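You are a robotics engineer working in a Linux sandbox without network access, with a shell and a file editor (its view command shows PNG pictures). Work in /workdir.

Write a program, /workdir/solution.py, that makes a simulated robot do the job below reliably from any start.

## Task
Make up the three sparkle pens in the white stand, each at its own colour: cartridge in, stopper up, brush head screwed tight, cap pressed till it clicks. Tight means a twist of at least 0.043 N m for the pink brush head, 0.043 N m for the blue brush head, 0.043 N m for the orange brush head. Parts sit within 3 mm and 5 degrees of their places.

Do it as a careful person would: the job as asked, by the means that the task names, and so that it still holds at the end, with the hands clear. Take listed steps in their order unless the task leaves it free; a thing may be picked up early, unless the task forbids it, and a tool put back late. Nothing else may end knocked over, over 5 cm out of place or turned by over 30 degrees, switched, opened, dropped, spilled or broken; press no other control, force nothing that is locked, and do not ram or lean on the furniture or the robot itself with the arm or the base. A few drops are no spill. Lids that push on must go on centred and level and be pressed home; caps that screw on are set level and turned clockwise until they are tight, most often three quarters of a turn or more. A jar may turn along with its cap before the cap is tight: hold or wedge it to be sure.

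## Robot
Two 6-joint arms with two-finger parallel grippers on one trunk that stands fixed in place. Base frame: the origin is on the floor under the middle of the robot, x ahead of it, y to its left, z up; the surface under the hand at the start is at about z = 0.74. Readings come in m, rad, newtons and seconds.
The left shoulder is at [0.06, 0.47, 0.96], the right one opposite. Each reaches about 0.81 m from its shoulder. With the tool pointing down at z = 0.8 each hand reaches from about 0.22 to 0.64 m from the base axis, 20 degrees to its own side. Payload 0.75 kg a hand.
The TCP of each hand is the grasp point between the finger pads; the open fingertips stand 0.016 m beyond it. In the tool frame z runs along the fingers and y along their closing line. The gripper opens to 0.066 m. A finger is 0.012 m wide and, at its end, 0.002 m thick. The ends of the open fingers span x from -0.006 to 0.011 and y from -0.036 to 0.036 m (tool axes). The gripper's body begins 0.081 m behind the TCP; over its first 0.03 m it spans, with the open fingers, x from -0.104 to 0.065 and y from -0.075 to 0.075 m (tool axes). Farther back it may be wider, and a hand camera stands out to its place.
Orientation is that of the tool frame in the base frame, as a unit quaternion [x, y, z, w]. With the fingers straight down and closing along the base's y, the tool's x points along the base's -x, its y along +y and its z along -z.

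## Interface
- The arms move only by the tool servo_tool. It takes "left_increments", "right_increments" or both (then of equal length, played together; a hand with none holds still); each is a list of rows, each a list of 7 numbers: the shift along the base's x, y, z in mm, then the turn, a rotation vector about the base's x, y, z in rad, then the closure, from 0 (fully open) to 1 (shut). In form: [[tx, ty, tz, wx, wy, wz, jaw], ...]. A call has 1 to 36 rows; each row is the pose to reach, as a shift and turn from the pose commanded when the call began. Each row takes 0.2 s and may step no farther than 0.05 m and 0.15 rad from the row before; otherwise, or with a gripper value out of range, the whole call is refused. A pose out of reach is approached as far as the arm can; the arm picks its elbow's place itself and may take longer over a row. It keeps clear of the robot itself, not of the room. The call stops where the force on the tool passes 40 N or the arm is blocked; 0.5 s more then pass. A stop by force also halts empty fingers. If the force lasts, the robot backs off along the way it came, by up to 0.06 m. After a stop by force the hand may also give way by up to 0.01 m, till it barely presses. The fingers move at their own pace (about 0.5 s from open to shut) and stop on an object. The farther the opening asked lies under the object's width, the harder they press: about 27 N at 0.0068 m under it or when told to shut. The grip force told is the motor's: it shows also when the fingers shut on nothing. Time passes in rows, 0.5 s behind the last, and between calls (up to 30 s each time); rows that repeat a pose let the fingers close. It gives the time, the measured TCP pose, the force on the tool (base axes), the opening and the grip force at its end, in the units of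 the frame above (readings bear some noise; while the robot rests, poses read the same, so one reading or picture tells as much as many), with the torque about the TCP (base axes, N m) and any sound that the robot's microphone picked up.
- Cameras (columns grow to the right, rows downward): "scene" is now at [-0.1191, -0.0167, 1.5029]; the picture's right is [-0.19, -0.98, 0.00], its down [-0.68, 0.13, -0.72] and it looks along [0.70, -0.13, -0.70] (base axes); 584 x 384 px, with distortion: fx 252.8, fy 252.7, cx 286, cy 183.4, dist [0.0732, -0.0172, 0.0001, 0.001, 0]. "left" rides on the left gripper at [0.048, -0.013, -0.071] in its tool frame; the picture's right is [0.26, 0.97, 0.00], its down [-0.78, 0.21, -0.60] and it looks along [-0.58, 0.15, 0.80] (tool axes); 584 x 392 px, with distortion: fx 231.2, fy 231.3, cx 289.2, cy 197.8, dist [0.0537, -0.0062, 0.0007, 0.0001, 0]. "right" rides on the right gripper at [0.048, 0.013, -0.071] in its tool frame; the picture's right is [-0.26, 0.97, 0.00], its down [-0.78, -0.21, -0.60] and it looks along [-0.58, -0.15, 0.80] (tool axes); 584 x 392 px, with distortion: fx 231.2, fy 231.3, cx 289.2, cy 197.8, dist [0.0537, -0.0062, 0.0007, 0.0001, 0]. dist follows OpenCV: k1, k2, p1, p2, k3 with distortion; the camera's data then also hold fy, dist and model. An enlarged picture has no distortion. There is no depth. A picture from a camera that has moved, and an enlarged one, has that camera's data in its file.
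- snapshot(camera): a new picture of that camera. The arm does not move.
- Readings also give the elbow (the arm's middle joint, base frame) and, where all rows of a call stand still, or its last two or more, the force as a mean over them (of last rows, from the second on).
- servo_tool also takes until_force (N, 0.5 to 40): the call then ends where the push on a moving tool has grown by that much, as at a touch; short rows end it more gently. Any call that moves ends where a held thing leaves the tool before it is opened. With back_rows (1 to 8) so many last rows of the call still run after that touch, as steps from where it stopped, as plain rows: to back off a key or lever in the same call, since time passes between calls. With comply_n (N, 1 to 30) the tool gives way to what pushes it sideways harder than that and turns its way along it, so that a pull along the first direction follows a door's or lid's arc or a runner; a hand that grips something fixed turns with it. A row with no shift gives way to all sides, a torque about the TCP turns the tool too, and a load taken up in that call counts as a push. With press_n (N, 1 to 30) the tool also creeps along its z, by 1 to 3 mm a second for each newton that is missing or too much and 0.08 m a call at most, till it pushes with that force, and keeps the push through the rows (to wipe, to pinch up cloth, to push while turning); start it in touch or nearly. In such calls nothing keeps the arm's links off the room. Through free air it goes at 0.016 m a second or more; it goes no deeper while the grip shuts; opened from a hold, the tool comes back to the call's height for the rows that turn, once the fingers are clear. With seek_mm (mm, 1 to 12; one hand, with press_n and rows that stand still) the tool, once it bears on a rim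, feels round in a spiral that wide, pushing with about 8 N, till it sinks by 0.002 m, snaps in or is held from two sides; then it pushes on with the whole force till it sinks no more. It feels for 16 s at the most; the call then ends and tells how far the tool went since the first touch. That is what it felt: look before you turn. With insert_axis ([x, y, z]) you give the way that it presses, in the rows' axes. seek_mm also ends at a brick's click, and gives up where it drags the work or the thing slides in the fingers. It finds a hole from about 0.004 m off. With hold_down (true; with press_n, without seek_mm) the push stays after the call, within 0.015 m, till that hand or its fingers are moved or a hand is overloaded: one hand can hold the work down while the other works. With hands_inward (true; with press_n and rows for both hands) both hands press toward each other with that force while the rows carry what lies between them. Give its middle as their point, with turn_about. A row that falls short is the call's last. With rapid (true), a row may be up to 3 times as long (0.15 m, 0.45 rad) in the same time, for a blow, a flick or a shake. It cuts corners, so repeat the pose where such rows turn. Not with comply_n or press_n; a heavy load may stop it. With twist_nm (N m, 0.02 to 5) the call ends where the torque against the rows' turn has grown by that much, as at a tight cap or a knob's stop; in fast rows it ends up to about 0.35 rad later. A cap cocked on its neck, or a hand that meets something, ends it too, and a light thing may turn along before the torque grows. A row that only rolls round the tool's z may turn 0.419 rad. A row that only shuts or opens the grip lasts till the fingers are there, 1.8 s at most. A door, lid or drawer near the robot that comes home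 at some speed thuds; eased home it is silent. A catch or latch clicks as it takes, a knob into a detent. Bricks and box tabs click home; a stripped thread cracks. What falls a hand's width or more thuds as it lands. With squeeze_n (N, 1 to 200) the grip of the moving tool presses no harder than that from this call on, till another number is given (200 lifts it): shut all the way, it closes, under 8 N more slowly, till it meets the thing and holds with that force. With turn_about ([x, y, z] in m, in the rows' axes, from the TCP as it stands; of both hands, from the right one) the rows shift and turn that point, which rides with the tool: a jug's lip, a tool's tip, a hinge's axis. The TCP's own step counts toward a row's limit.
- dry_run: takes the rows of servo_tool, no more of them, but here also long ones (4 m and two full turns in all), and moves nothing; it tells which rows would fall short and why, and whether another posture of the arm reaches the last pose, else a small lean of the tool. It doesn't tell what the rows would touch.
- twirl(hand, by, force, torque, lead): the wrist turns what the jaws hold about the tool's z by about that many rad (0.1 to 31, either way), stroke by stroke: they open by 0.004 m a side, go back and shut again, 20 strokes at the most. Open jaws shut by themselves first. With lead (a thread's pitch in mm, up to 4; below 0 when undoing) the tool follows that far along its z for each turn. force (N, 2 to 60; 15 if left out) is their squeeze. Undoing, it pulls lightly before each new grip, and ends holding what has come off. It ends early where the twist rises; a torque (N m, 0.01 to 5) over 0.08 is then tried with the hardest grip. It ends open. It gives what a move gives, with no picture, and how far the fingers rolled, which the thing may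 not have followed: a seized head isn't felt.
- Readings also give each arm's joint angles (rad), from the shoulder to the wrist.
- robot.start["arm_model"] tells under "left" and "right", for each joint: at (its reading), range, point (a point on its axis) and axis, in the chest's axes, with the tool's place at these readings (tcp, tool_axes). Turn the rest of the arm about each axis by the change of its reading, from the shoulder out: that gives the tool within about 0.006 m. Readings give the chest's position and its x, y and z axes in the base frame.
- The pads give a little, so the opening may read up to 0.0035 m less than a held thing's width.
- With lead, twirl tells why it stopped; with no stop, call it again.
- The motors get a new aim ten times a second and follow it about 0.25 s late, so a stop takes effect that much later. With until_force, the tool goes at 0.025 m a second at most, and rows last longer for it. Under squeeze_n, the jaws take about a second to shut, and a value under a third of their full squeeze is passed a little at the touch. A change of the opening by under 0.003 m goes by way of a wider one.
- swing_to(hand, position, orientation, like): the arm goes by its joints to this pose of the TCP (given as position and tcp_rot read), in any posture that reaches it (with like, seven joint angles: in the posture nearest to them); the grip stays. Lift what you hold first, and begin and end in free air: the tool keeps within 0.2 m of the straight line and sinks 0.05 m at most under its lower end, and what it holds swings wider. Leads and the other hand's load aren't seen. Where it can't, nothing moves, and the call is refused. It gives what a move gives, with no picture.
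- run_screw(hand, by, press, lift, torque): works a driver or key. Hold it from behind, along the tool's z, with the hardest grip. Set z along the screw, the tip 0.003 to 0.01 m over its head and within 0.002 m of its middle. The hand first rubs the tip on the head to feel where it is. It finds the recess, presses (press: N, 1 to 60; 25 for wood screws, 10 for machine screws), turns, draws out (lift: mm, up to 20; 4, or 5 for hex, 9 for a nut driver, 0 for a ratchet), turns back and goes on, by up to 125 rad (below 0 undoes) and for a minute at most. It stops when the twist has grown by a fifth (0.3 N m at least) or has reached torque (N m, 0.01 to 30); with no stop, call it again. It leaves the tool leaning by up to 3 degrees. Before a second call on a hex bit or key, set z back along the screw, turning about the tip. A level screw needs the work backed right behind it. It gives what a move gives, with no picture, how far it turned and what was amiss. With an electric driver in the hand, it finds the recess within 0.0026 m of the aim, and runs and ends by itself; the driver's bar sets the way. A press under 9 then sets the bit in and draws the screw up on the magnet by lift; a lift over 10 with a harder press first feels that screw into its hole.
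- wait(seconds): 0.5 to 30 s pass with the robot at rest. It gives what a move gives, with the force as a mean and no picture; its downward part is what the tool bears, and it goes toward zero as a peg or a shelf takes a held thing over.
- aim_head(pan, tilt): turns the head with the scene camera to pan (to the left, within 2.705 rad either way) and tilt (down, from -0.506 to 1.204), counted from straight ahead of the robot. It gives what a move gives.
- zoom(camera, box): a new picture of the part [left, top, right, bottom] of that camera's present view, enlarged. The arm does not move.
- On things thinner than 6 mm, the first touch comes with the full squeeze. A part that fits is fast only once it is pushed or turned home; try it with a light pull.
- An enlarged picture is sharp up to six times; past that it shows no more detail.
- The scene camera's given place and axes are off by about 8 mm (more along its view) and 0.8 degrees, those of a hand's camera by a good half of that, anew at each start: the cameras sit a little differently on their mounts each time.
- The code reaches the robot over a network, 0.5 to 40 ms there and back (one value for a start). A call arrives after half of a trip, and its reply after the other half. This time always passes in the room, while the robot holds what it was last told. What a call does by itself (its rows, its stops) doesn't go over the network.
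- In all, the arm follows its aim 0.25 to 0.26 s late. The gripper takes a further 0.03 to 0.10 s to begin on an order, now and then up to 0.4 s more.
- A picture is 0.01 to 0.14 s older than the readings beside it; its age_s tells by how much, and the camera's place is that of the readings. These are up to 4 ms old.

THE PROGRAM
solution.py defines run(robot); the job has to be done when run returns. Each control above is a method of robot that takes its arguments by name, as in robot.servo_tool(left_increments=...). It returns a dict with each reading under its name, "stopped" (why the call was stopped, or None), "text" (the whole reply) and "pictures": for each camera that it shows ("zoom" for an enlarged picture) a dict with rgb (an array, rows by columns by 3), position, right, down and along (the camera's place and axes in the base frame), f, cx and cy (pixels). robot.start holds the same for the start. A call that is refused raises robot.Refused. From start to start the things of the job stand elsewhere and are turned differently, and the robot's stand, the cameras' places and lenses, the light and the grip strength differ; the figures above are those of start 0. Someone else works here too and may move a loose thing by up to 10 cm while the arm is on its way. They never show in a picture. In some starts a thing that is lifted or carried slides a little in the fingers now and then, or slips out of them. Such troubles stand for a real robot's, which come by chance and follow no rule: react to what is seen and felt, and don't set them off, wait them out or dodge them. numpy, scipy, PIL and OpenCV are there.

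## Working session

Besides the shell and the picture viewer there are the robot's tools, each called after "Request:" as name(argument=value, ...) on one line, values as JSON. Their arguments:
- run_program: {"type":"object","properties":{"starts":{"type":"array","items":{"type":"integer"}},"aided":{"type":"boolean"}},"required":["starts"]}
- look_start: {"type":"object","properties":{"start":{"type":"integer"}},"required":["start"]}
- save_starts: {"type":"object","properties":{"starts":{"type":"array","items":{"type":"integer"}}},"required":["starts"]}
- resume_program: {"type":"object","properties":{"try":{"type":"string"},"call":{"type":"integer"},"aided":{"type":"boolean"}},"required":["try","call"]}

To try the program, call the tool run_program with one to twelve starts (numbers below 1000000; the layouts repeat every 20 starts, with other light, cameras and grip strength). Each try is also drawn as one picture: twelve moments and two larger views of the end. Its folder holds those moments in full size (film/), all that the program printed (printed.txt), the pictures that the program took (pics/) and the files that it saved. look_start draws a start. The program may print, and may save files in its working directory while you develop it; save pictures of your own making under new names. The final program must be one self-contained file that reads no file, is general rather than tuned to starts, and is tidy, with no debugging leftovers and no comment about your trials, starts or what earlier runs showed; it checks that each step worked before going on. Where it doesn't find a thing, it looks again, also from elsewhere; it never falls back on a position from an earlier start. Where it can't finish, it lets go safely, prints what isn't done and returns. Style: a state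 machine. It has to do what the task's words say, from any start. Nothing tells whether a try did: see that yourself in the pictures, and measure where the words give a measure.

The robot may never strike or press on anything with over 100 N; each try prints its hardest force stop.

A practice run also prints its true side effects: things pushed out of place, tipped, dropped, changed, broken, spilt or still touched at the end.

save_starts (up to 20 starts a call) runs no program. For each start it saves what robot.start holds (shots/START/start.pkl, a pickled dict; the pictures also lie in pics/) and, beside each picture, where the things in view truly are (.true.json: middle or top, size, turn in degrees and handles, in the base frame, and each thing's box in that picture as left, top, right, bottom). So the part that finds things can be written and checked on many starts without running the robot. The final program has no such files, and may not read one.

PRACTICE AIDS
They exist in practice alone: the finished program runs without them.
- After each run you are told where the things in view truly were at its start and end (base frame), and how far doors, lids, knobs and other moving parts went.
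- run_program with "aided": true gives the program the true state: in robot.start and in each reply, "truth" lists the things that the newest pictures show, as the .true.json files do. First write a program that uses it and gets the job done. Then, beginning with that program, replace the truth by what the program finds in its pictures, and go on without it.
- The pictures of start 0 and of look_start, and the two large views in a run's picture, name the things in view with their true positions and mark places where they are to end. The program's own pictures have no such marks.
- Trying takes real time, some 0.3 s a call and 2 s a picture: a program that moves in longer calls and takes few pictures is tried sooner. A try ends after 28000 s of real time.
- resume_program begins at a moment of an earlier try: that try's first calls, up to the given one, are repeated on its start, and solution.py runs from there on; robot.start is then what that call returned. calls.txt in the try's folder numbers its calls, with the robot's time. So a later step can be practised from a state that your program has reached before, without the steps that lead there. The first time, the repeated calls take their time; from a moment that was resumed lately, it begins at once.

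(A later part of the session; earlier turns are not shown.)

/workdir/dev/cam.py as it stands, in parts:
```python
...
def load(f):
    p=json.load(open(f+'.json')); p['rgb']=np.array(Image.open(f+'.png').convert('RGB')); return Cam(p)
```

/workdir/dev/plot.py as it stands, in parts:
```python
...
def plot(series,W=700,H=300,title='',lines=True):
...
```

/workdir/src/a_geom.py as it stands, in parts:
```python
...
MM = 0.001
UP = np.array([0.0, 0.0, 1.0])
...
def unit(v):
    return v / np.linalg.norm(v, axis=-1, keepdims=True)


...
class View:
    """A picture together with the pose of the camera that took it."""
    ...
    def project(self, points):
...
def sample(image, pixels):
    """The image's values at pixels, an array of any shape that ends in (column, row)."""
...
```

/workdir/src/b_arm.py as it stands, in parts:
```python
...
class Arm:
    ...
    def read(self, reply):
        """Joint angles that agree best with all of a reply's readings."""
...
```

View /workdir/v/a.png

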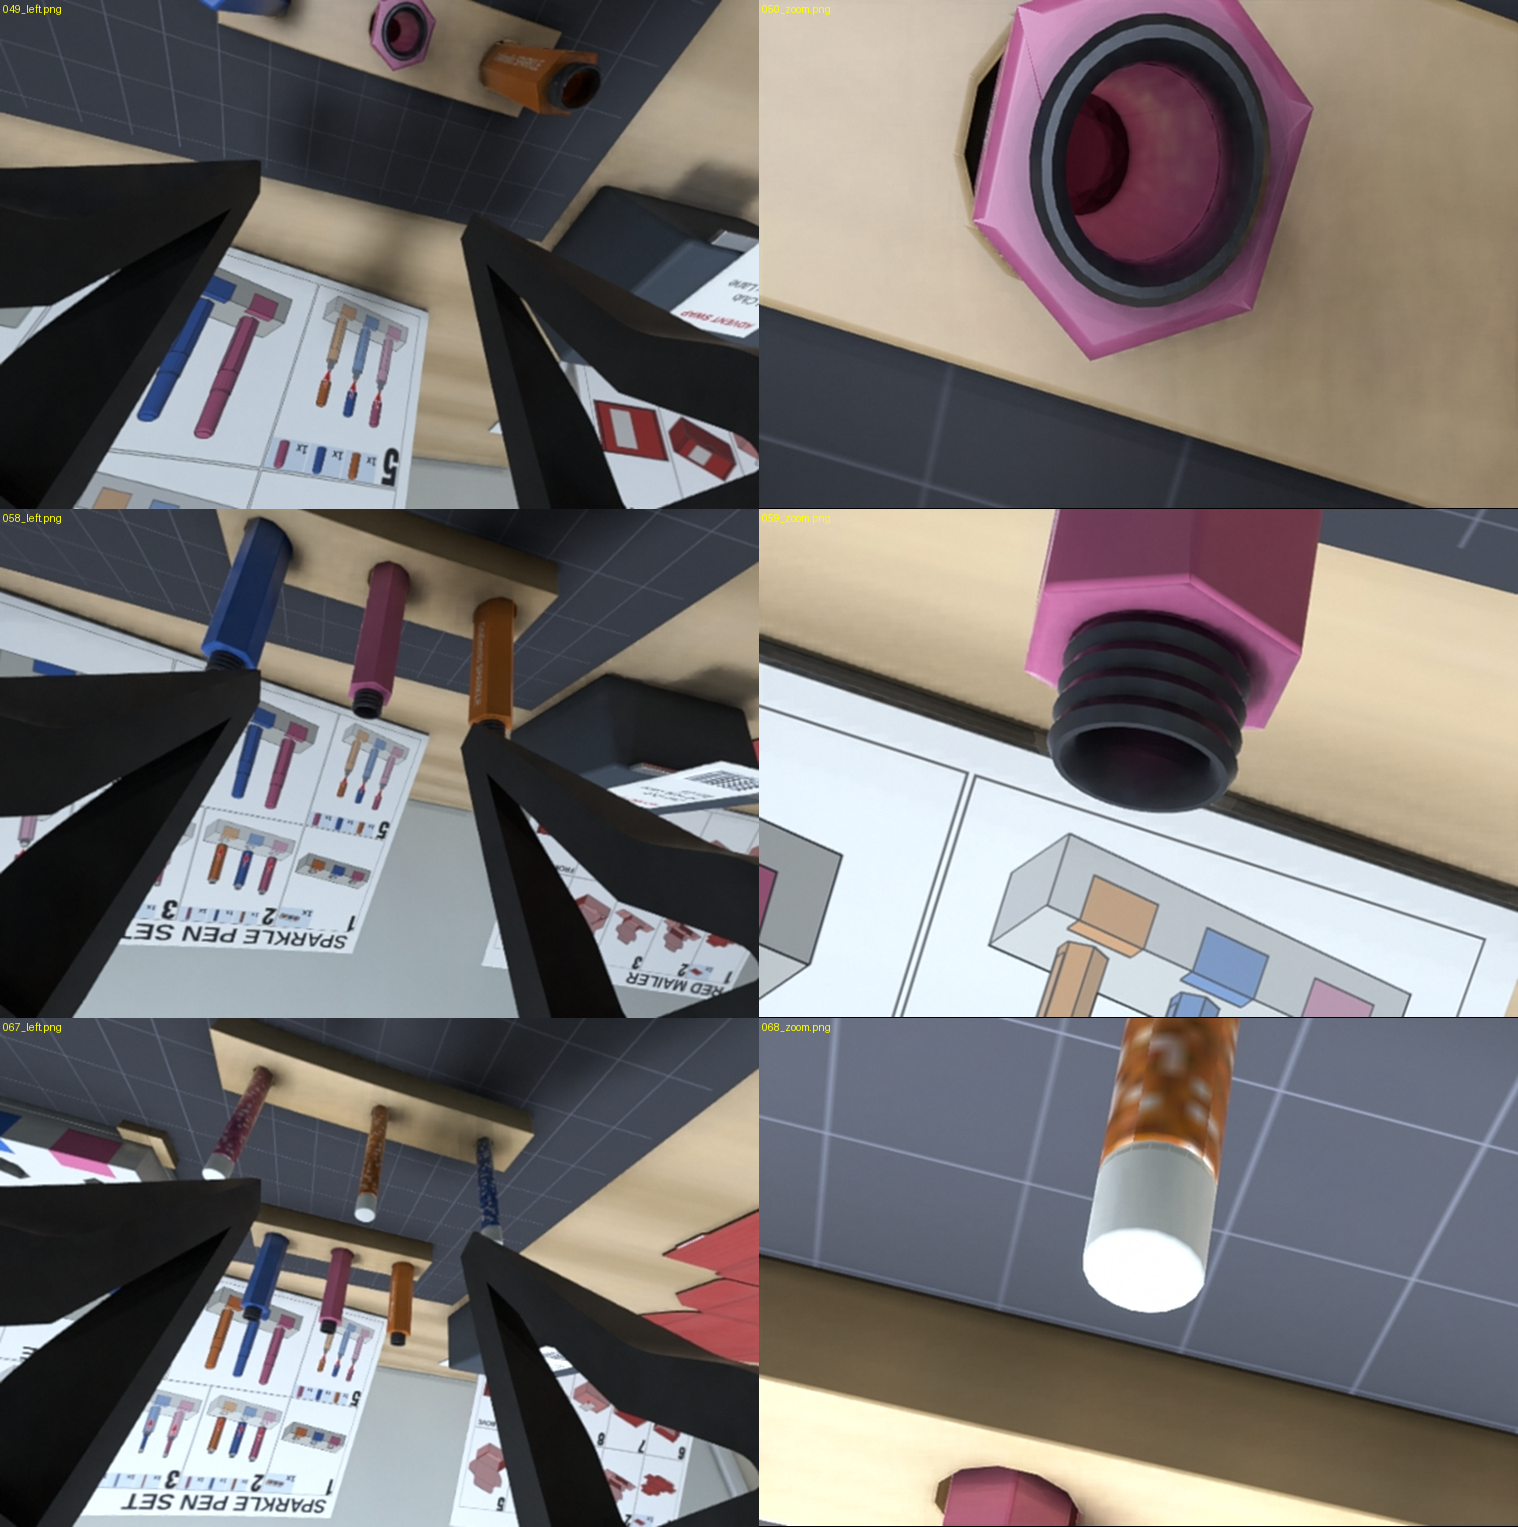

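View /workdir/v/b.png

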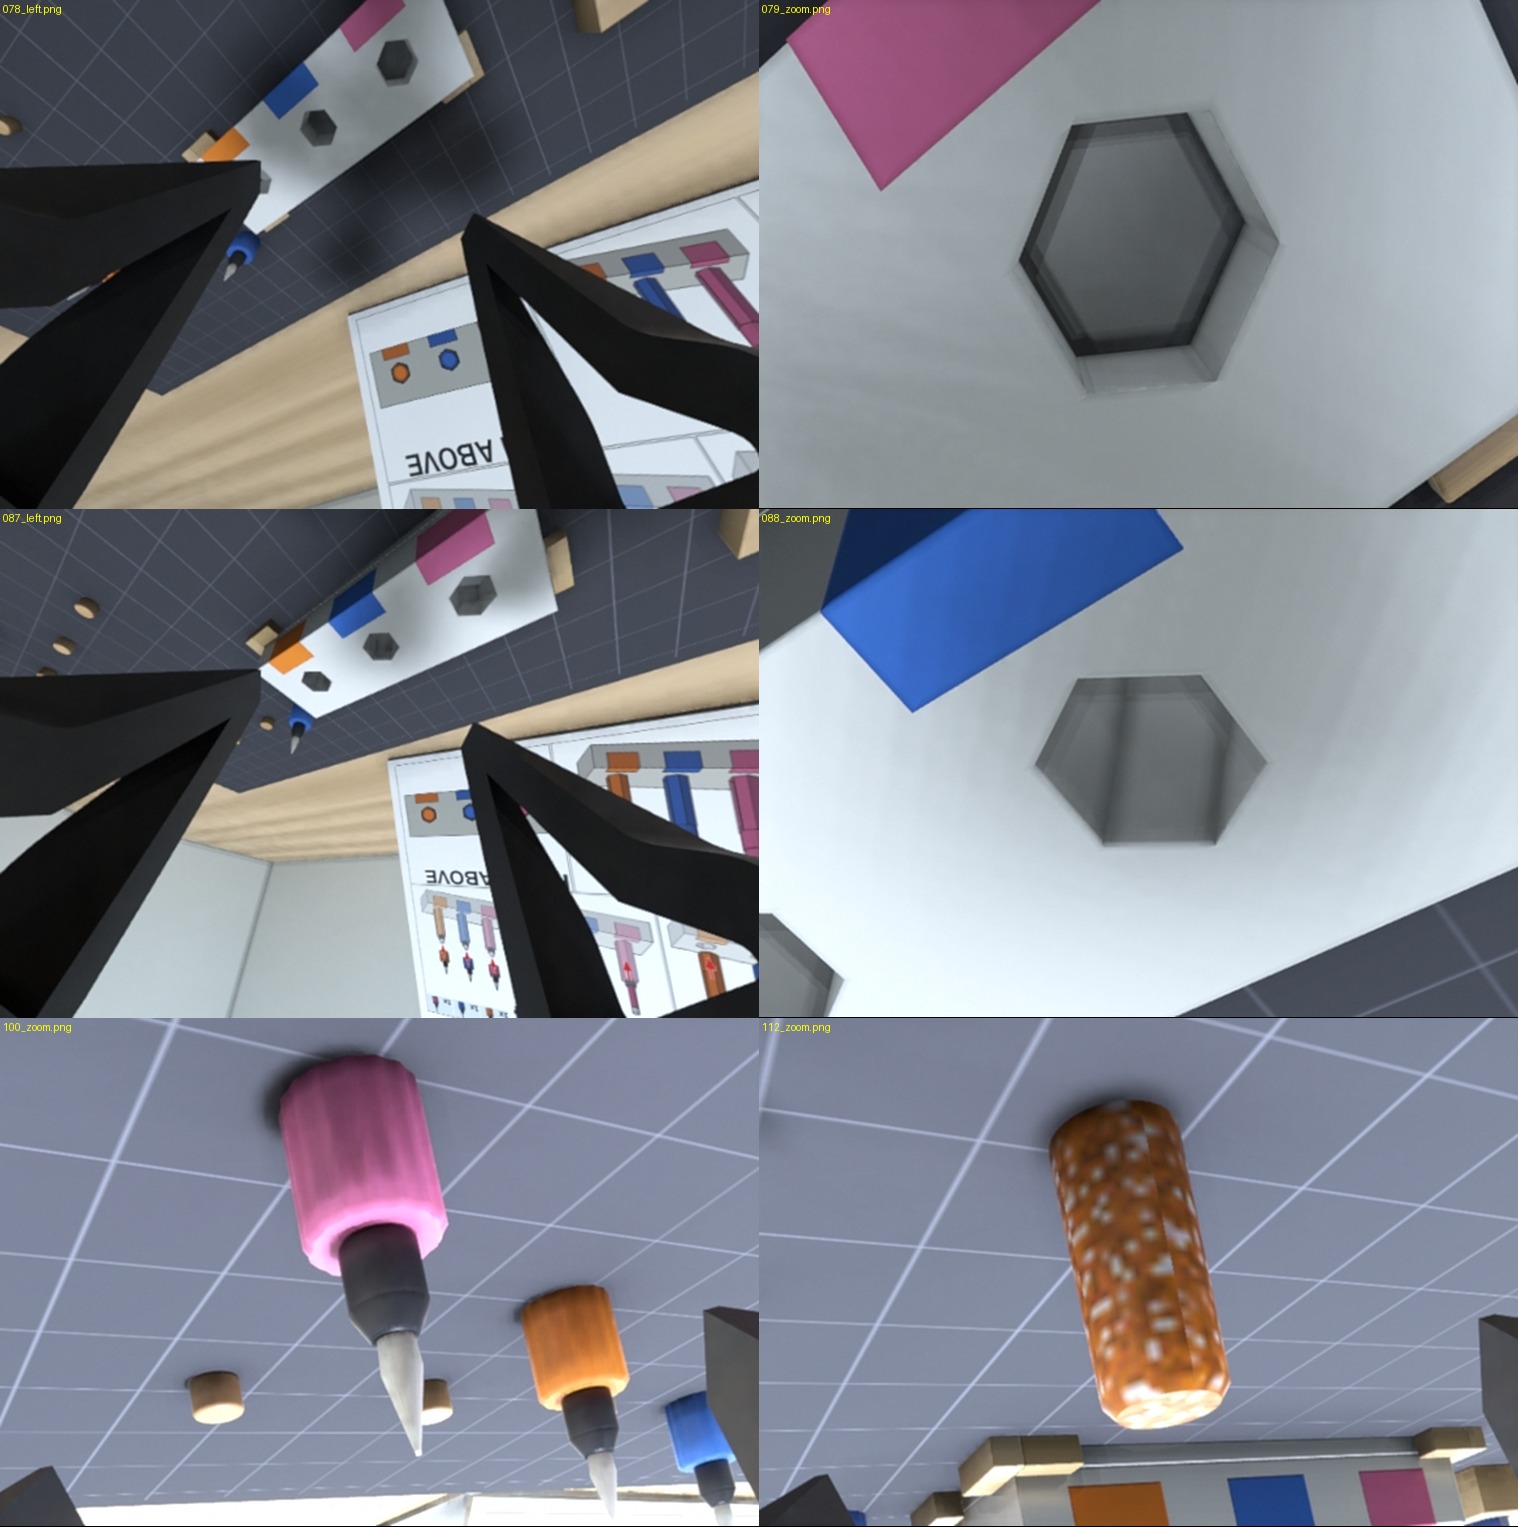

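View /workdir/v/c.png

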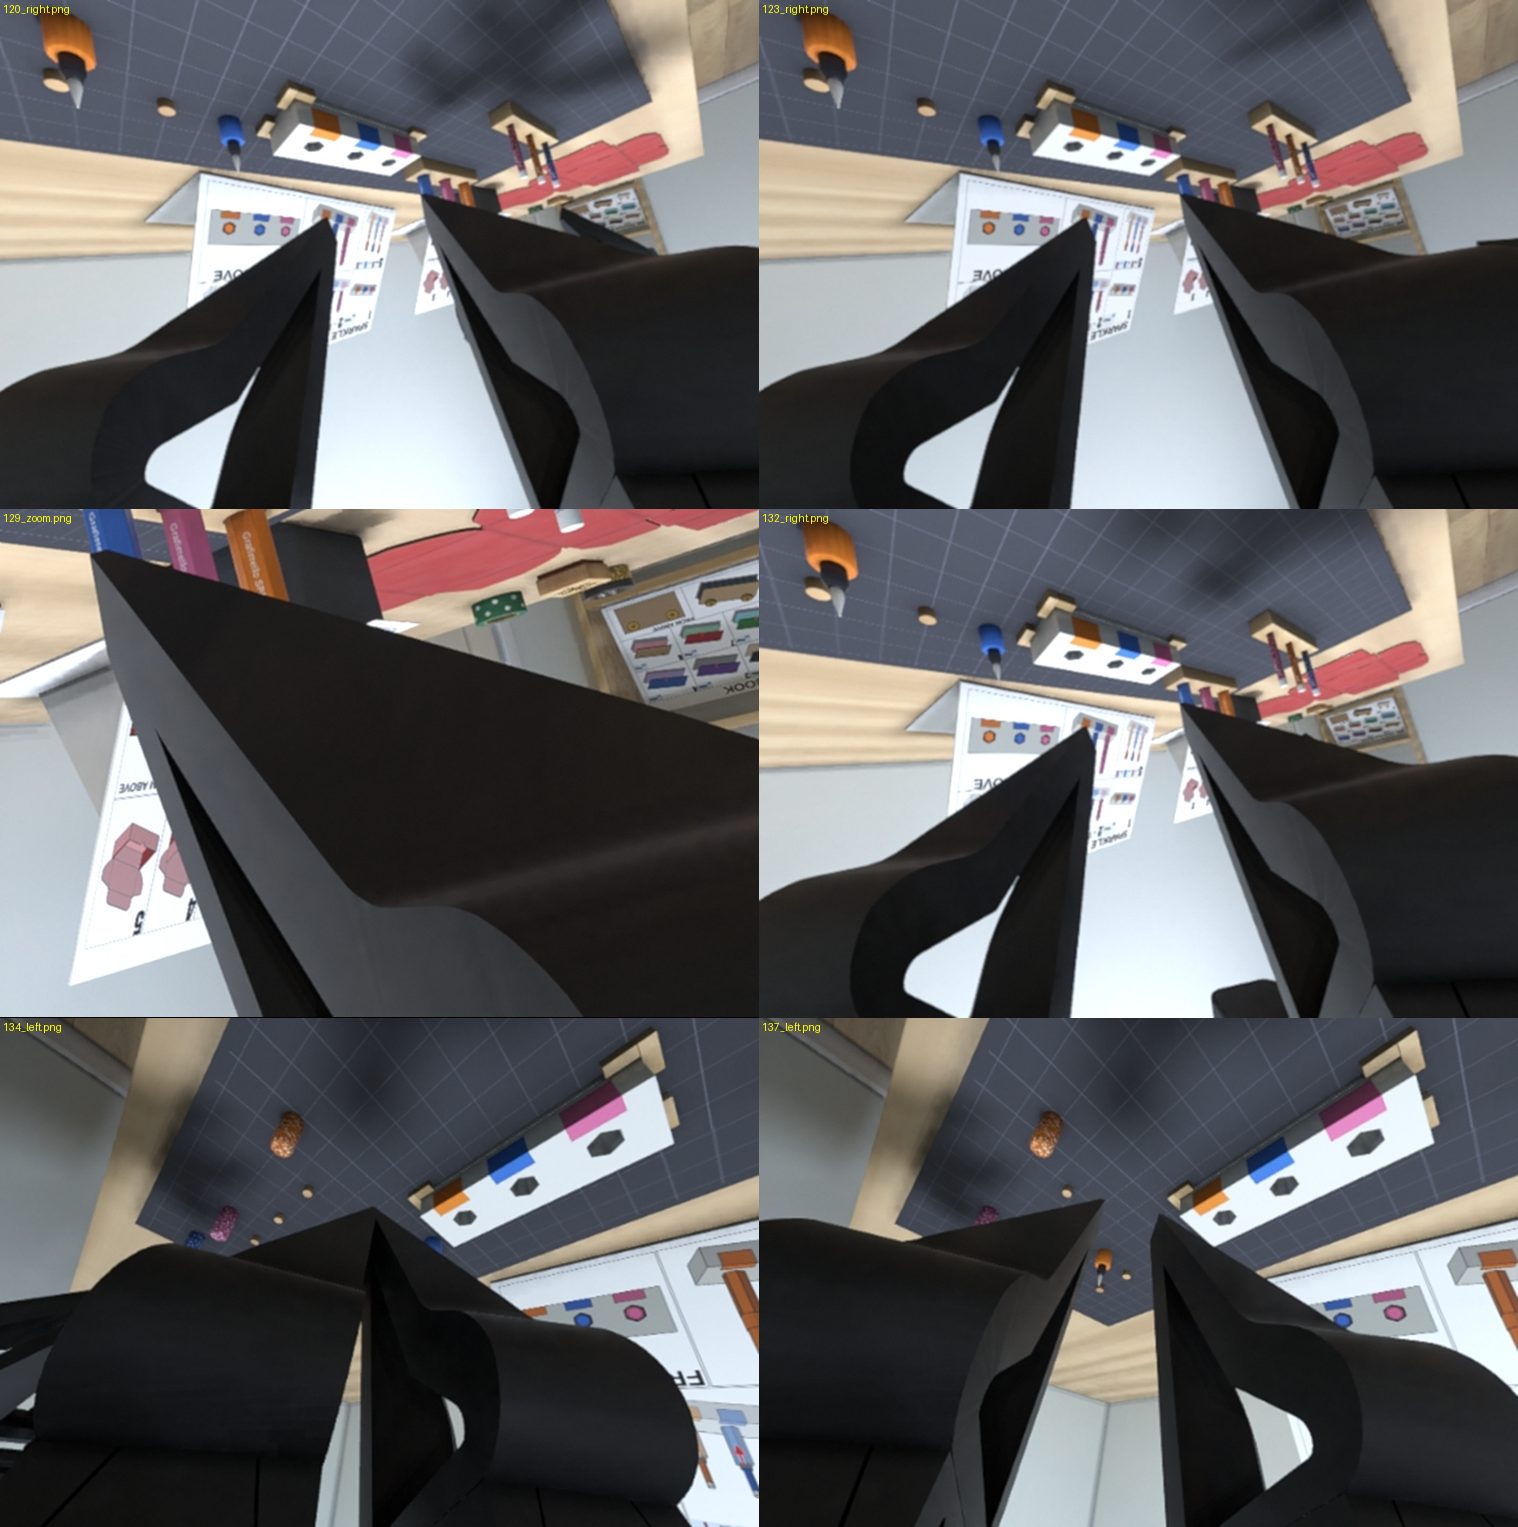

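```bash
cd /workdir; cat > dev/off.py <<'E'
import pickle,sys,os
sys.path.insert(0,'/workdir')
import glob
exec(open('/workdir/src/a_geom.py').read())
np.set_printoptions(suppress=True,precision=2,linewidth=200)
from PIL import Image
def shots(run):
    S=pickle.load(open(glob.glob(f'/workdir/runs/{run:03d}_*/shots.pkl')[0] if isinstance(run,int) else run,'rb'))
    for s in S:
        v=View.__new__(View); v.__dict__.update(s['view']); s['v']=v
    return S
def rectify(v,centre,ex,ey,half,res):
    "picture on the plane through centre with axes ex (right), ey (up)"
    nx,ny=int(half[0]/res),int(half[1]/res)
    gx,gy=np.meshgrid(np.arange(-nx,nx+1)*res,-np.arange(-ny,ny+1)*res)
    P=centre+gx[...,None]*ex+gy[...,None]*ey
    im=sample(v.rgb,v.project(P)).copy()
    return im,(nx,ny)
def ruled(v,centre,ex,ey,half,res,step=2*MM):
    im,(nx,ny)=rectify(v,centre,ex,ey,half,res); ov=im.copy()
    for k in range(-60,61):
        c=(255,255,0) if k%5==0 else (0,255,255)
        x=int(round(nx+k*step/res)); y=int(round(ny-k*step/res))
        if 0<=x<im.shape[1]: ov[:,x]=c
        if 0<=y<im.shape[0]: ov[y,:]=c
    im=(0.75*im+0.25*ov).astype(np.uint8); cv2.circle(im,(nx,ny),3,(255,0,0),-1)
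    return im
def side(v,centre,half,res):
    d=centre-v.eye; d[2]=0; d=unit(d); return ruled(v,centre,np.cross(d,UP),UP,half,res)
def top(v,centre,half,res): return ruled(v,centre,np.array([0,-1.,0]),np.array([1.,0,0]),half,res)
def save(ims,name='/workdir/v/a.png',cols=3):
    h=max(i.shape[0] for i in ims); w=max(i.shape[1] for i in ims)
    rows=(len(ims)+cols-1)//cols; M=np.zeros((rows*h,cols*w,3),np.uint8)
    for k,i in enumerate(ims): M[k//cols*h:k//cols*h+i.shape[0],k%cols*w:k%cols*w+i.shape[1]]=i
    Image.fromarray(M).save(name)
E
cat > /tmp/m1.py <<'E'
exec(open('/workdir/dev/off.py').read())
import json
S={s['tag']:s['v'] for s in shots(11)}
T={t['name']:t for t in json.load(open(glob.glob('/workdir/shots/0/pics/*scene*.true.json')[0]))} if 0 else None
f=glob.glob('/workdir/shots/0/**/*scene*.true.json',recursive=True)[0]; J=json.load(open(f)); J=J if isinstance(J,list) else J.get('things',J)
T={t['name']:t for t in J}
for n,t in T.items(): print(n,{k:v for k,v in t.items() if k not in('name','box')})
c=lambda n,z: np.array(T[n].get('centre',T[n].get('middle')))*[1,1,0]+[0,0,z]
r=0.06*MM; h=(15*MM,15*MM)
ims=[top(S['btopz'],c('pink pen barrel',0.842),h,r),side(S['bsidez'],c('pink pen barrel',0.842),h,r),side(S['csidez'],c('orange ink cartridge',0.834),h,r),
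top(S['stopz'],c('pen stand',0.782)+[0,0.05,0],h,r),top(S['ssidez'],c('pen stand',0.782),h,r),top(S['btopz'],c('pink pen barrel',0.834),h,r)]
save(ims)
h=(15*MM,32*MM); r=0.07*MM
save([side(S['pink brush headz'],c('pink brush head',0.772),h,r),side(S['orange brush capz'],c('orange brush cap',0.772),h,r)],'/workdir/v/b.png',2)
E
python3 /tmp/m1.py
```

```text
pink pen barrel {'centre': [0.52, 0.28, 0.797], 'size': [0.017, 0.02, 0.09], 'yaw': -90.0, 'tilt': 0, 'foot_top_z': [0.752, 0.842]}
pink ink cartridge {'centre': [0.39, 0.225, 0.793], 'size': [0.008, 0.008, 0.082], 'yaw': -90.0, 'tilt': 0, 'foot_top_z': [0.752, 0.834]}
blue pen barrel {'centre': [0.52, 0.225, 0.797], 'size': [0.017, 0.02, 0.09], 'yaw': -76.0, 'tilt': 0, 'foot_top_z': [0.752, 0.842]}
blue ink cartridge {'centre': [0.39, 0.335, 0.793], 'size': [0.008, 0.008, 0.082], 'yaw': -90.0, 'tilt': 0, 'foot_top_z': [0.752, 0.834]}
orange pen barrel {'centre': [0.52, 0.335, 0.797], 'size': [0.017, 0.02, 0.09], 'yaw': -110.0, 'tilt': 0, 'foot_top_z': [0.752, 0.842]}
orange ink cartridge {'centre': [0.39, 0.28, 0.793], 'size': [0.008, 0.008, 0.082], 'yaw': -90.0, 'tilt': 0, 'foot_top_z': [0.752, 0.834]}
pink brush head {'centre': [0.431, -0.209, 0.776], 'size': [0.018, 0.018, 0.048], 'yaw': -116.0, 'tilt': 0, 'foot_top_z': [0.752, 0.8]}
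pink brush cap {'centre': [0.352, -0.178, 0.77], 'size': [0.017, 0.017, 0.036], 'yaw': -11.0, 'tilt': 0, 'foot_top_z': [0.752, 0.788]}
blue brush head {'centre': [0.524, -0.039, 0.776], 'size': [0.018, 0.018, 0.048], 'yaw': 66.0, 'tilt': 0, 'foot_top_z': [0.752, 0.8]}
blue brush cap {'centre': [0.342, -0.25, 0.77], 'size': [0.017, 0.017, 0.036], 'yaw': -121.0, 'tilt': 0, 'foot_top_z': [0.752, 0.788]}
orange brush head {'centre': [0.476, -0.133, 0.776], 'size': [0.018, 0.018, 0.048], 'yaw': 12.0, 'tilt': 0, 'foot_top_z': [0.752, 0.8]}
orange brush cap {'centre': [0.345, -0.04, 0.77], 'size': [0.017, 0.017, 0.036], 'yaw': 142.0, 'tilt': 0, 'foot_top_z': [0.752, 0.788]}
pen stand {'centre': [0.49, 0.07, 0.767], 'size': [0.156, 0.052, 0.03], 'yaw': -90.0, 'tilt': 0, 'foot_top_z': [0.752, 0.782]}
black project board {'centre': [0.45, 0.07, 0.756], 'size': [0.72, 0.33, 0.032], 'yaw': -90.0, 'tilt': 0, 'foot_top_z': [0.74, 0.772]}
```

View /workdir/v/a.png

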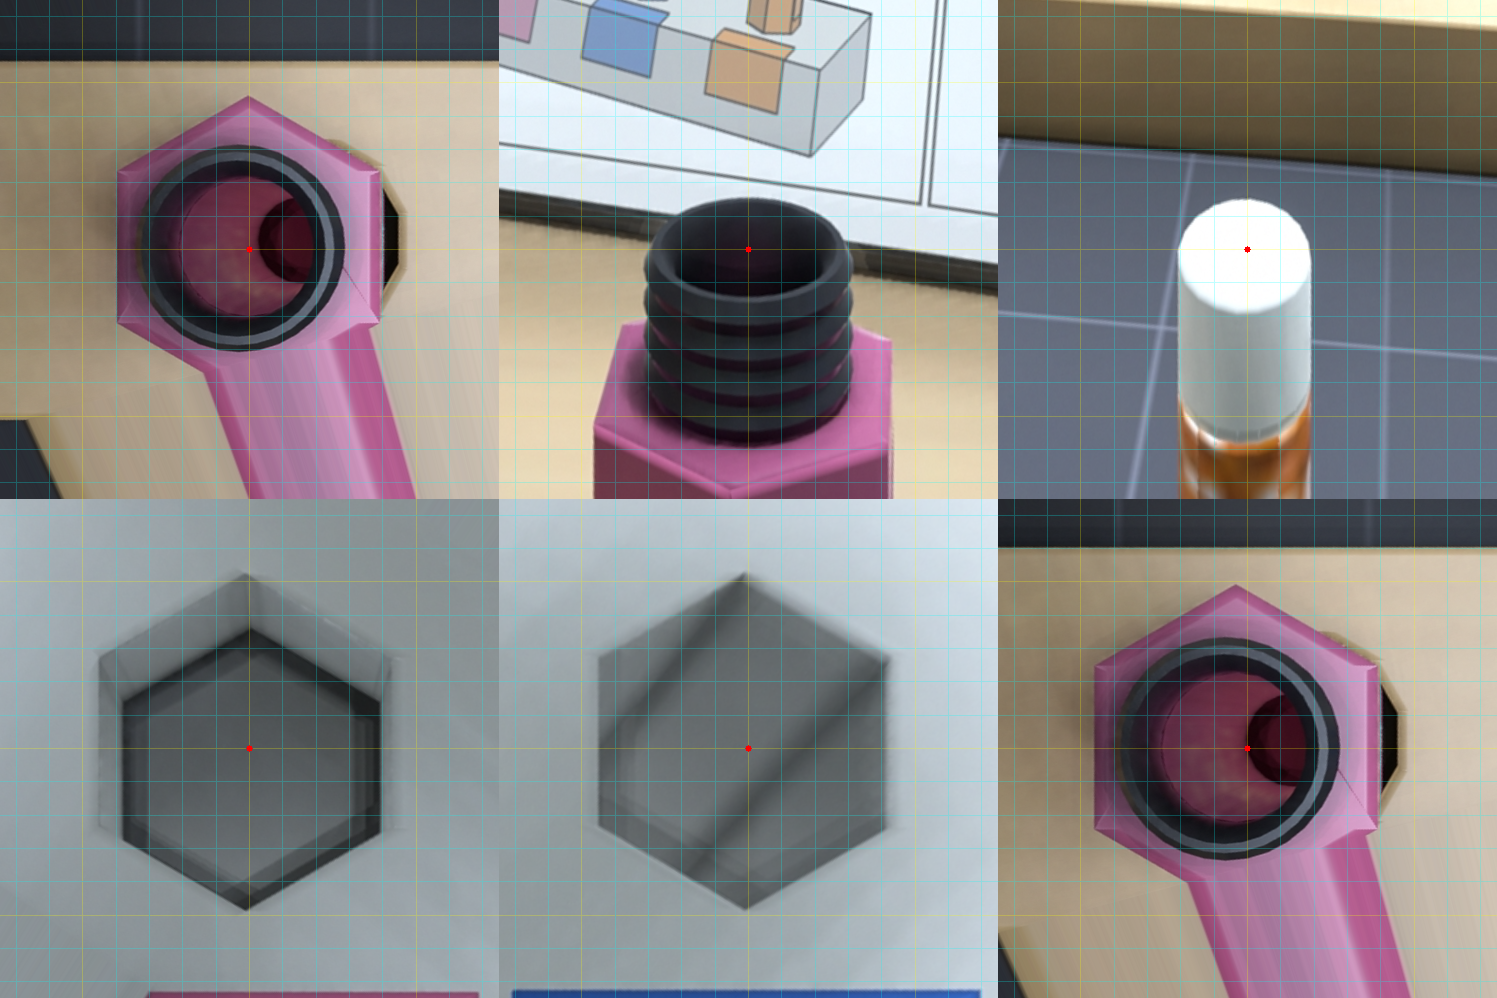

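View /workdir/v/b.png

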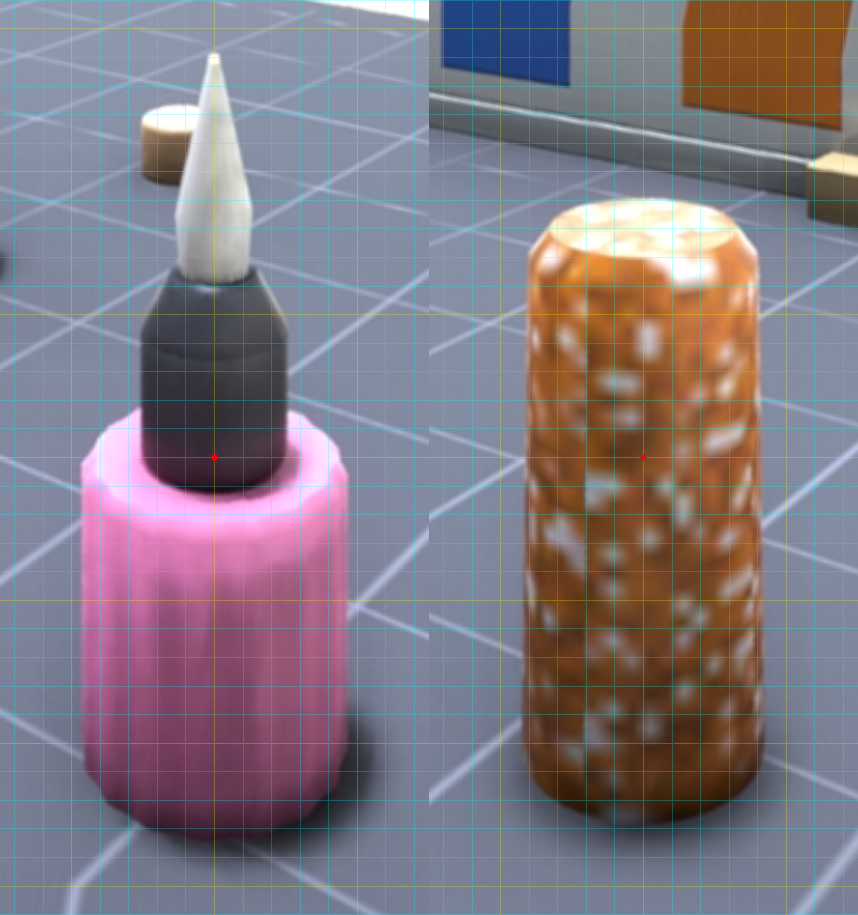

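```bash
cd /workdir; ls dev runs runs/0{06,07,08,09,10}*/ | head -80; for f in dev/e3.py dev/e4.py dev/e5.py; do echo "## $f"; cat $f; done; cat dev/plot.py
```

```text
dev:
arm.py
base.py
cam.py
e1.py
e2.py
e3.py
e4.py
e5.py
e6.py
grid.py
h.py
kin.py
off.py
plot.py

runs:
002_start1
003_start0
004_start0
005_start2
006_start2
007_start2
008_start2
009_start2
010_start2
011_start0

runs/006_start2/:
calls.txt
film
film.png
log.pkl
pics
printed.txt
solution.py

runs/007_start2/:
calls.txt
film
film.png
log.pkl
pics
printed.txt
solution.py

runs/008_start2/:
calls.txt
film
film.png
log.pkl
pics
printed.txt
solution.py

runs/009_start2/:
calls.txt
film
film.png
log.pkl
pics
printed.txt
solution.py

runs/010_start2/:
calls.txt
film
film.png
log.pkl
pics
printed.txt
solution.py
## dev/e3.py
np.set_printoptions(suppress=True,precision=1,linewidth=220,floatmode='fixed')
def run(robot):
    b=Bot(robot); rng=np.random.default_rng(0); LOG={}
    for h,sg in(('left',1),('right',-1)):
        A=Arm(b,h)
        for base,R,dw in (([0.45,sg*0.12,0.93],orient(-45*sg,30),2),([0.47,-sg*0.02,0.93],orient(-55*sg,50),4)):
            for k in range(7):
                p=np.array(base)+rng.normal(size=3)*0.006; out=[]
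                for it in range(5):
                    A.step(p,R,dw); out.append(str((b.pose(h)[0]-p)*1000))
                print(h,' '.join(out),np.degrees(rotv(b.pose(h)[1]@R.T)))
            print(A.x.T*1000)
            for k in range(6):
                p=p-[0,0,0.005]; A.step(p,R,dw); print((b.pose(h)[0]-p)*1000,end=' ')
            print()
        A.step(np.array([0.33,sg*0.45,1.05]),orient(0,0)); LOG[h]=A.log
    pickle.dump(LOG,open('log.pkl','wb'))
## dev/e4.py
np.set_printoptions(suppress=True,precision=1,linewidth=220,floatmode='fixed')
def run(robot):
    b=Bot(robot); LOG=[]; h='left'
    A=Arm(b,h); A.step(np.array([0.45,0.12,0.93]),orient(-45,25)); A.step(np.array([0.45,0.12,0.93]),orient(-45,25))
    qc=A.K.ik(*A.C,A.q()); q0=A.K.fuse(b.last,h)
    for j,seq in ((2,list(range(0,60,2))+list(range(60,-20,-2))+list(range(-20,60,2))+[0]),(1,list(range(0,44,2))+list(range(44,-30,-2))+[0]),(0,list(range(0,40,2))+list(range(40,-10,-2))+[0])):
        for a in seq:
            q=qc.copy(); q[j]+=a*1e-3; A.send([q]); d=(A.K.fuse(b.last,h)-q0)*1000
            LOG.append((j,a,d,b.last['clock'],b.last[h+'_force'],b.last[h+'_torque']))
    pickle.dump(LOG,open('log.pkl','wb'))
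## dev/e5.py
def run(robot):
    b=Bot(robot); LOG=[]; h='left'
    A=Arm(b,h); A.step(np.array([0.45,0.12,0.93]),orient(-45,25)); A.step(np.array([0.45,0.12,0.93]),orient(-45,25))
    q0=A.K.fuse(b.last,h); p0,R0=b.pose(h)
    def do(tag,rows,**k):
        b.servo(left_increments=[list(r)+[0]*(7-len(r)) for r in rows],**k)
        LOG.append((tag,rotv(b.pose(h)[1]@R0.T)*1000,(b.pose(h)[0]-p0)*1000,b.last['clock'],(A.K.fuse(b.last,h)-q0)*1000))
    for k in range(40): do('a',[[0,0,0,0,0,2e-3]])
    for k in range(40): do('b',[[0,0,0,1.414e-3,1.414e-3,0]])
    for k in range(30): do('c',[[0.7,-0.7,0,0,0,0]])
    for k in range(30): do('d',[[0,0,0,0,0,-0.02]])
    pickle.dump(LOG,open('log.pkl','wb'))
import numpy as np, cv2
COL=[(200,0,0),(0,140,0),(0,0,220),(200,120,0),(150,0,150),(0,150,150),(0,0,0)]
def plot(series,W=700,H=300,title='',lines=True):
    im=np.full((H,W,3),255,np.uint8); X=np.concatenate([s[0] for s in series]); Y=np.concatenate([s[1] for s in series])
    x0,x1,y0,y1=X.min(),X.max()+1e-9,Y.min(),Y.max()+1e-9
    f=lambda x,y:(int(50+(x-x0)/(x1-x0)*(W-60)),int(H-20-(y-y0)/(y1-y0)*(H-40)))
    for lo,hi,ax in((x0,x1,0),(y0,y1,1)):
        st=10**np.floor(np.log10((hi-lo)/2)); st*=[1,2,5][int((hi-lo)/st>8)+int((hi-lo)/st>16)]
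        for v in np.arange(np.ceil(lo/st)*st,hi,st):
            a,b=(f(v,y0),f(v,y1)) if ax==0 else (f(x0,v),f(x1,v)); cv2.line(im,a,b,(225,225,225))
            cv2.putText(im,'%g'%round(v,6),(a[0]-8,H-5) if ax==0 else (2,a[1]+4),0,0.38,(0,0,0))
    for k,(x,y) in enumerate(series):
        P=[f(a,b) for a,b in zip(x,y)]
        for p in P: cv2.circle(im,p,2,COL[k%7],-1)
        if lines: cv2.polylines(im,[np.array(P)],False,COL[k%7])
    cv2.putText(im,title,(60,14),0,0.45,(0,0,0)); return im
def save(rows,f='v/a.png'): cv2.imwrite(f,np.vstack([np.hstack(r) for r in rows])[...,::-1])
```

```bash
cd /workdir; cat > /tmp/p.py <<'E'
import pickle,sys,numpy as np; sys.path.insert(0,'dev'); from plot import *
L=pickle.load(open('runs/010_start2/log.pkl','rb')); n=np.arange(len(L))
r=np.array([l[1] for l in L]); p=np.array([l[2] for l in L]); q=np.array([l[4] for l in L])
s=slice(0,110)
a=[plot([(n[s],r[s,k]) for k in range(3)],title='rot mrad'),plot([(n[s],p[s,k]) for k in range(3)],title='pos')]
L=pickle.load(open('runs/009_start2/log.pkl','rb')); b=[]
for j in (2,1,0):
    M=[l for l in L if l[0]==j]; x=np.array([l[1] for l in M]); d=np.array([l[2] for l in M]); b.append(plot([(x,d[:,k]) for k in range(d.shape[1])],title=f'joint {j}'))
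save([a,[plot([(n[s],q[s,k]) for k in range(q.shape[1])],title='q'),b[0]],b[1:]])
E
python3 /tmp/p.py; sed -n 1,12p runs/010_start2/calls.txt | cut -c1-300
```

```text
1 3.2 s servo_tool
2 4.5 s servo_tool
3 5.2 s servo_tool
4 5.9 s servo_tool
5 6.6 s servo_tool
6 7.3 s servo_tool
7 8.1 s servo_tool
8 8.8 s servo_tool
9 9.5 s servo_tool
10 10.2 s servo_tool
11 10.9 s servo_tool
12 11.6 s servo_toolTraceback (most recent call last):
  File "/tmp/p.py", line 8, in <module>
    M=[l for l in L if l[0]==j]; x=np.array([l[1] for l in M]); d=np.array([l[2] for l in M]); b.append(plot([(x,d[:,k]) for k in range(d.shape[1])],title=f'joint {j}'))
                                                                                                                                        ~~~~~~~^^^
IndexError: tuple index out of range
```

View /workdir/v/a.png

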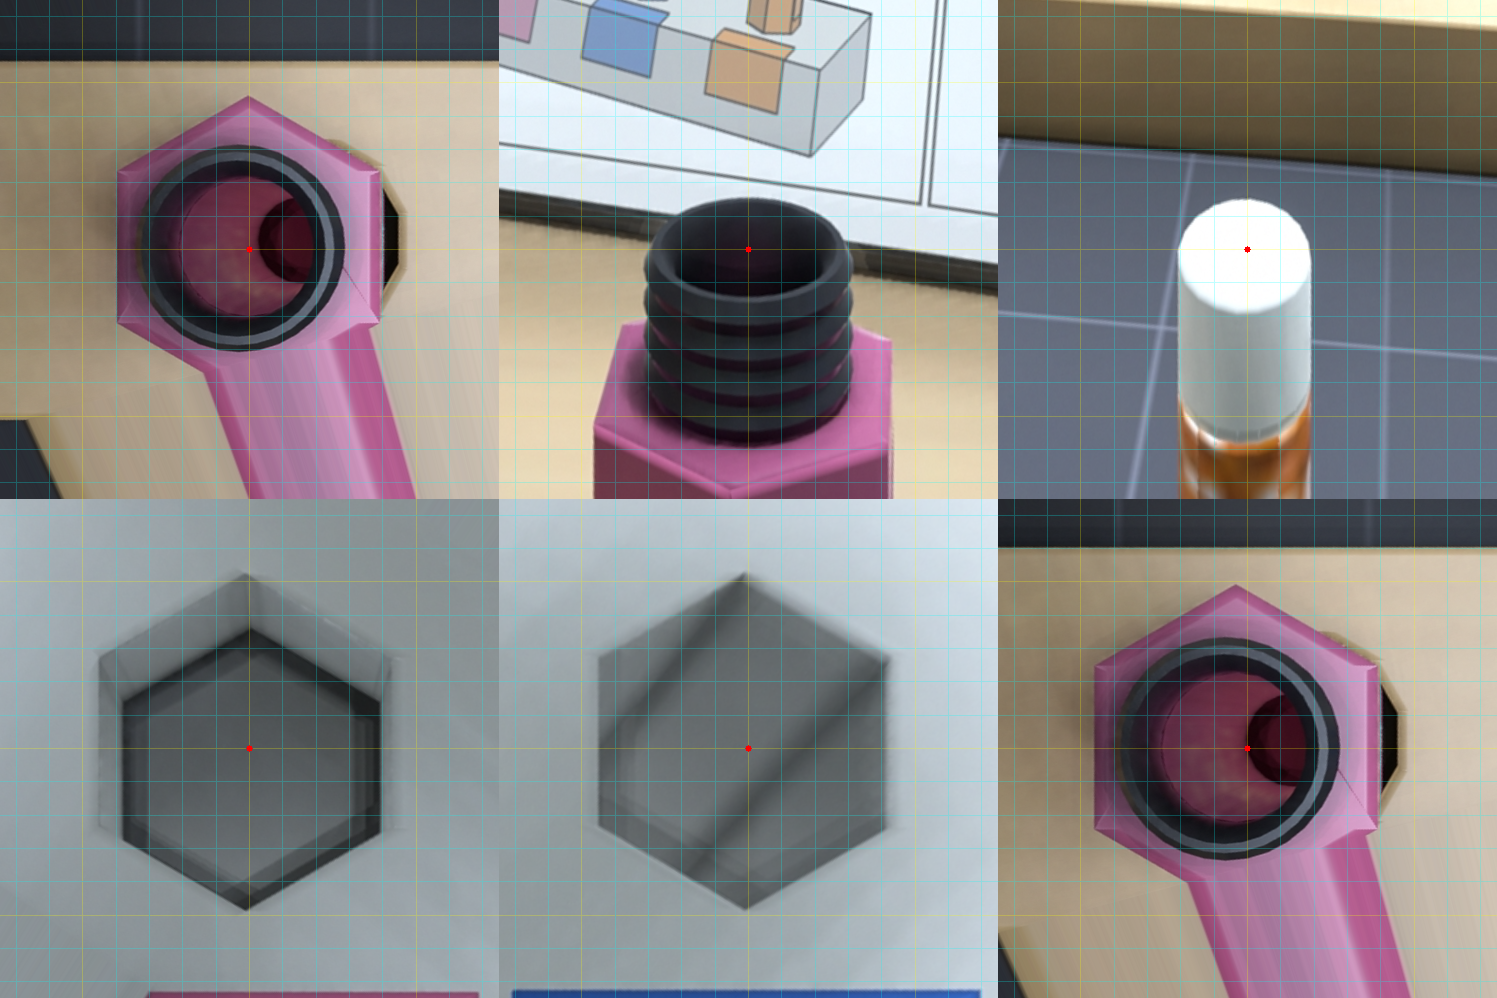

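```bash
cd /workdir; cat > /tmp/p.py <<'E'
import pickle,sys,numpy as np; sys.path.insert(0,'dev'); from plot import *
Ls={r:pickle.load(open(f'runs/{r:03d}_start2/log.pkl','rb')) for r in (8,9,10)}
for r,L in Ls.items(): print(r,type(L),len(L),L[0][0] if isinstance(L,list) else L.keys())
L=[L for L in Ls.values() if isinstance(L,list) and L[0][0]=='a'][0]; n=np.arange(len(L))
r=np.array([l[1] for l in L]); p=np.array([l[2] for l in L]); q=np.array([l[4] for l in L])
s=slice(0,110)
a=[plot([(n[s],r[s,k]) for k in range(3)],title='rot mrad'),plot([(n[s],p[s,k]) for k in range(3)],title='pos')]
L=[L for L in Ls.values() if isinstance(L,list) and isinstance(L[0][0],int) and L[0][0]==2][0]; b=[]
for j in (2,1,0):
    M=[l for l in L if l[0]==j]; x=np.array([l[1] for l in M]); d=np.array([l[2] for l in M]); b.append(plot([(x,d[:,k]) for k in range(d.shape[1])],title=f'joint {j}'))
save([a,[plot([(n[s],q[s,k]) for k in range(q.shape[1])],title='q'),b[0]],b[1:]],'v/p.png')
E
python3 /tmp/p.py
```

```text
8 <class 'list'> 142 zero
9 <class 'list'> 156 a
10 <class 'list'> 140 aTraceback (most recent call last):
  File "/tmp/p.py", line 5, in <module>
    r=np.array([l[1] for l in L]); p=np.array([l[2] for l in L]); q=np.array([l[4] for l in L])
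                                                                              ~^^^
IndexError: tuple index out of range
```

```bash
cd /workdir; cat > /tmp/p.py <<'E'
import pickle,sys,numpy as np; sys.path.insert(0,'dev'); from plot import *
L=pickle.load(open('runs/010_start2/log.pkl','rb')); n=np.arange(len(L))
r=np.array([l[1] for l in L]); p=np.array([l[2] for l in L]); q=np.array([l[4] for l in L])
s=slice(0,110)
a=[plot([(n[s],r[s,k]) for k in range(3)],title='rot mrad'),plot([(n[s],p[s,k]) for k in range(3)],title='pos')]
save([a,[plot([(n[s],q[s,k]) for k in range(q.shape[1])],title='q'),plot([(n[110:],p[110:,k]) for k in range(3)],title='pos')]],'v/p.png')
E
python3 /tmp/p.py; diff <(tail -12 runs/010_start2/solution.py) dev/e5.py
```

```text
(no output)
```

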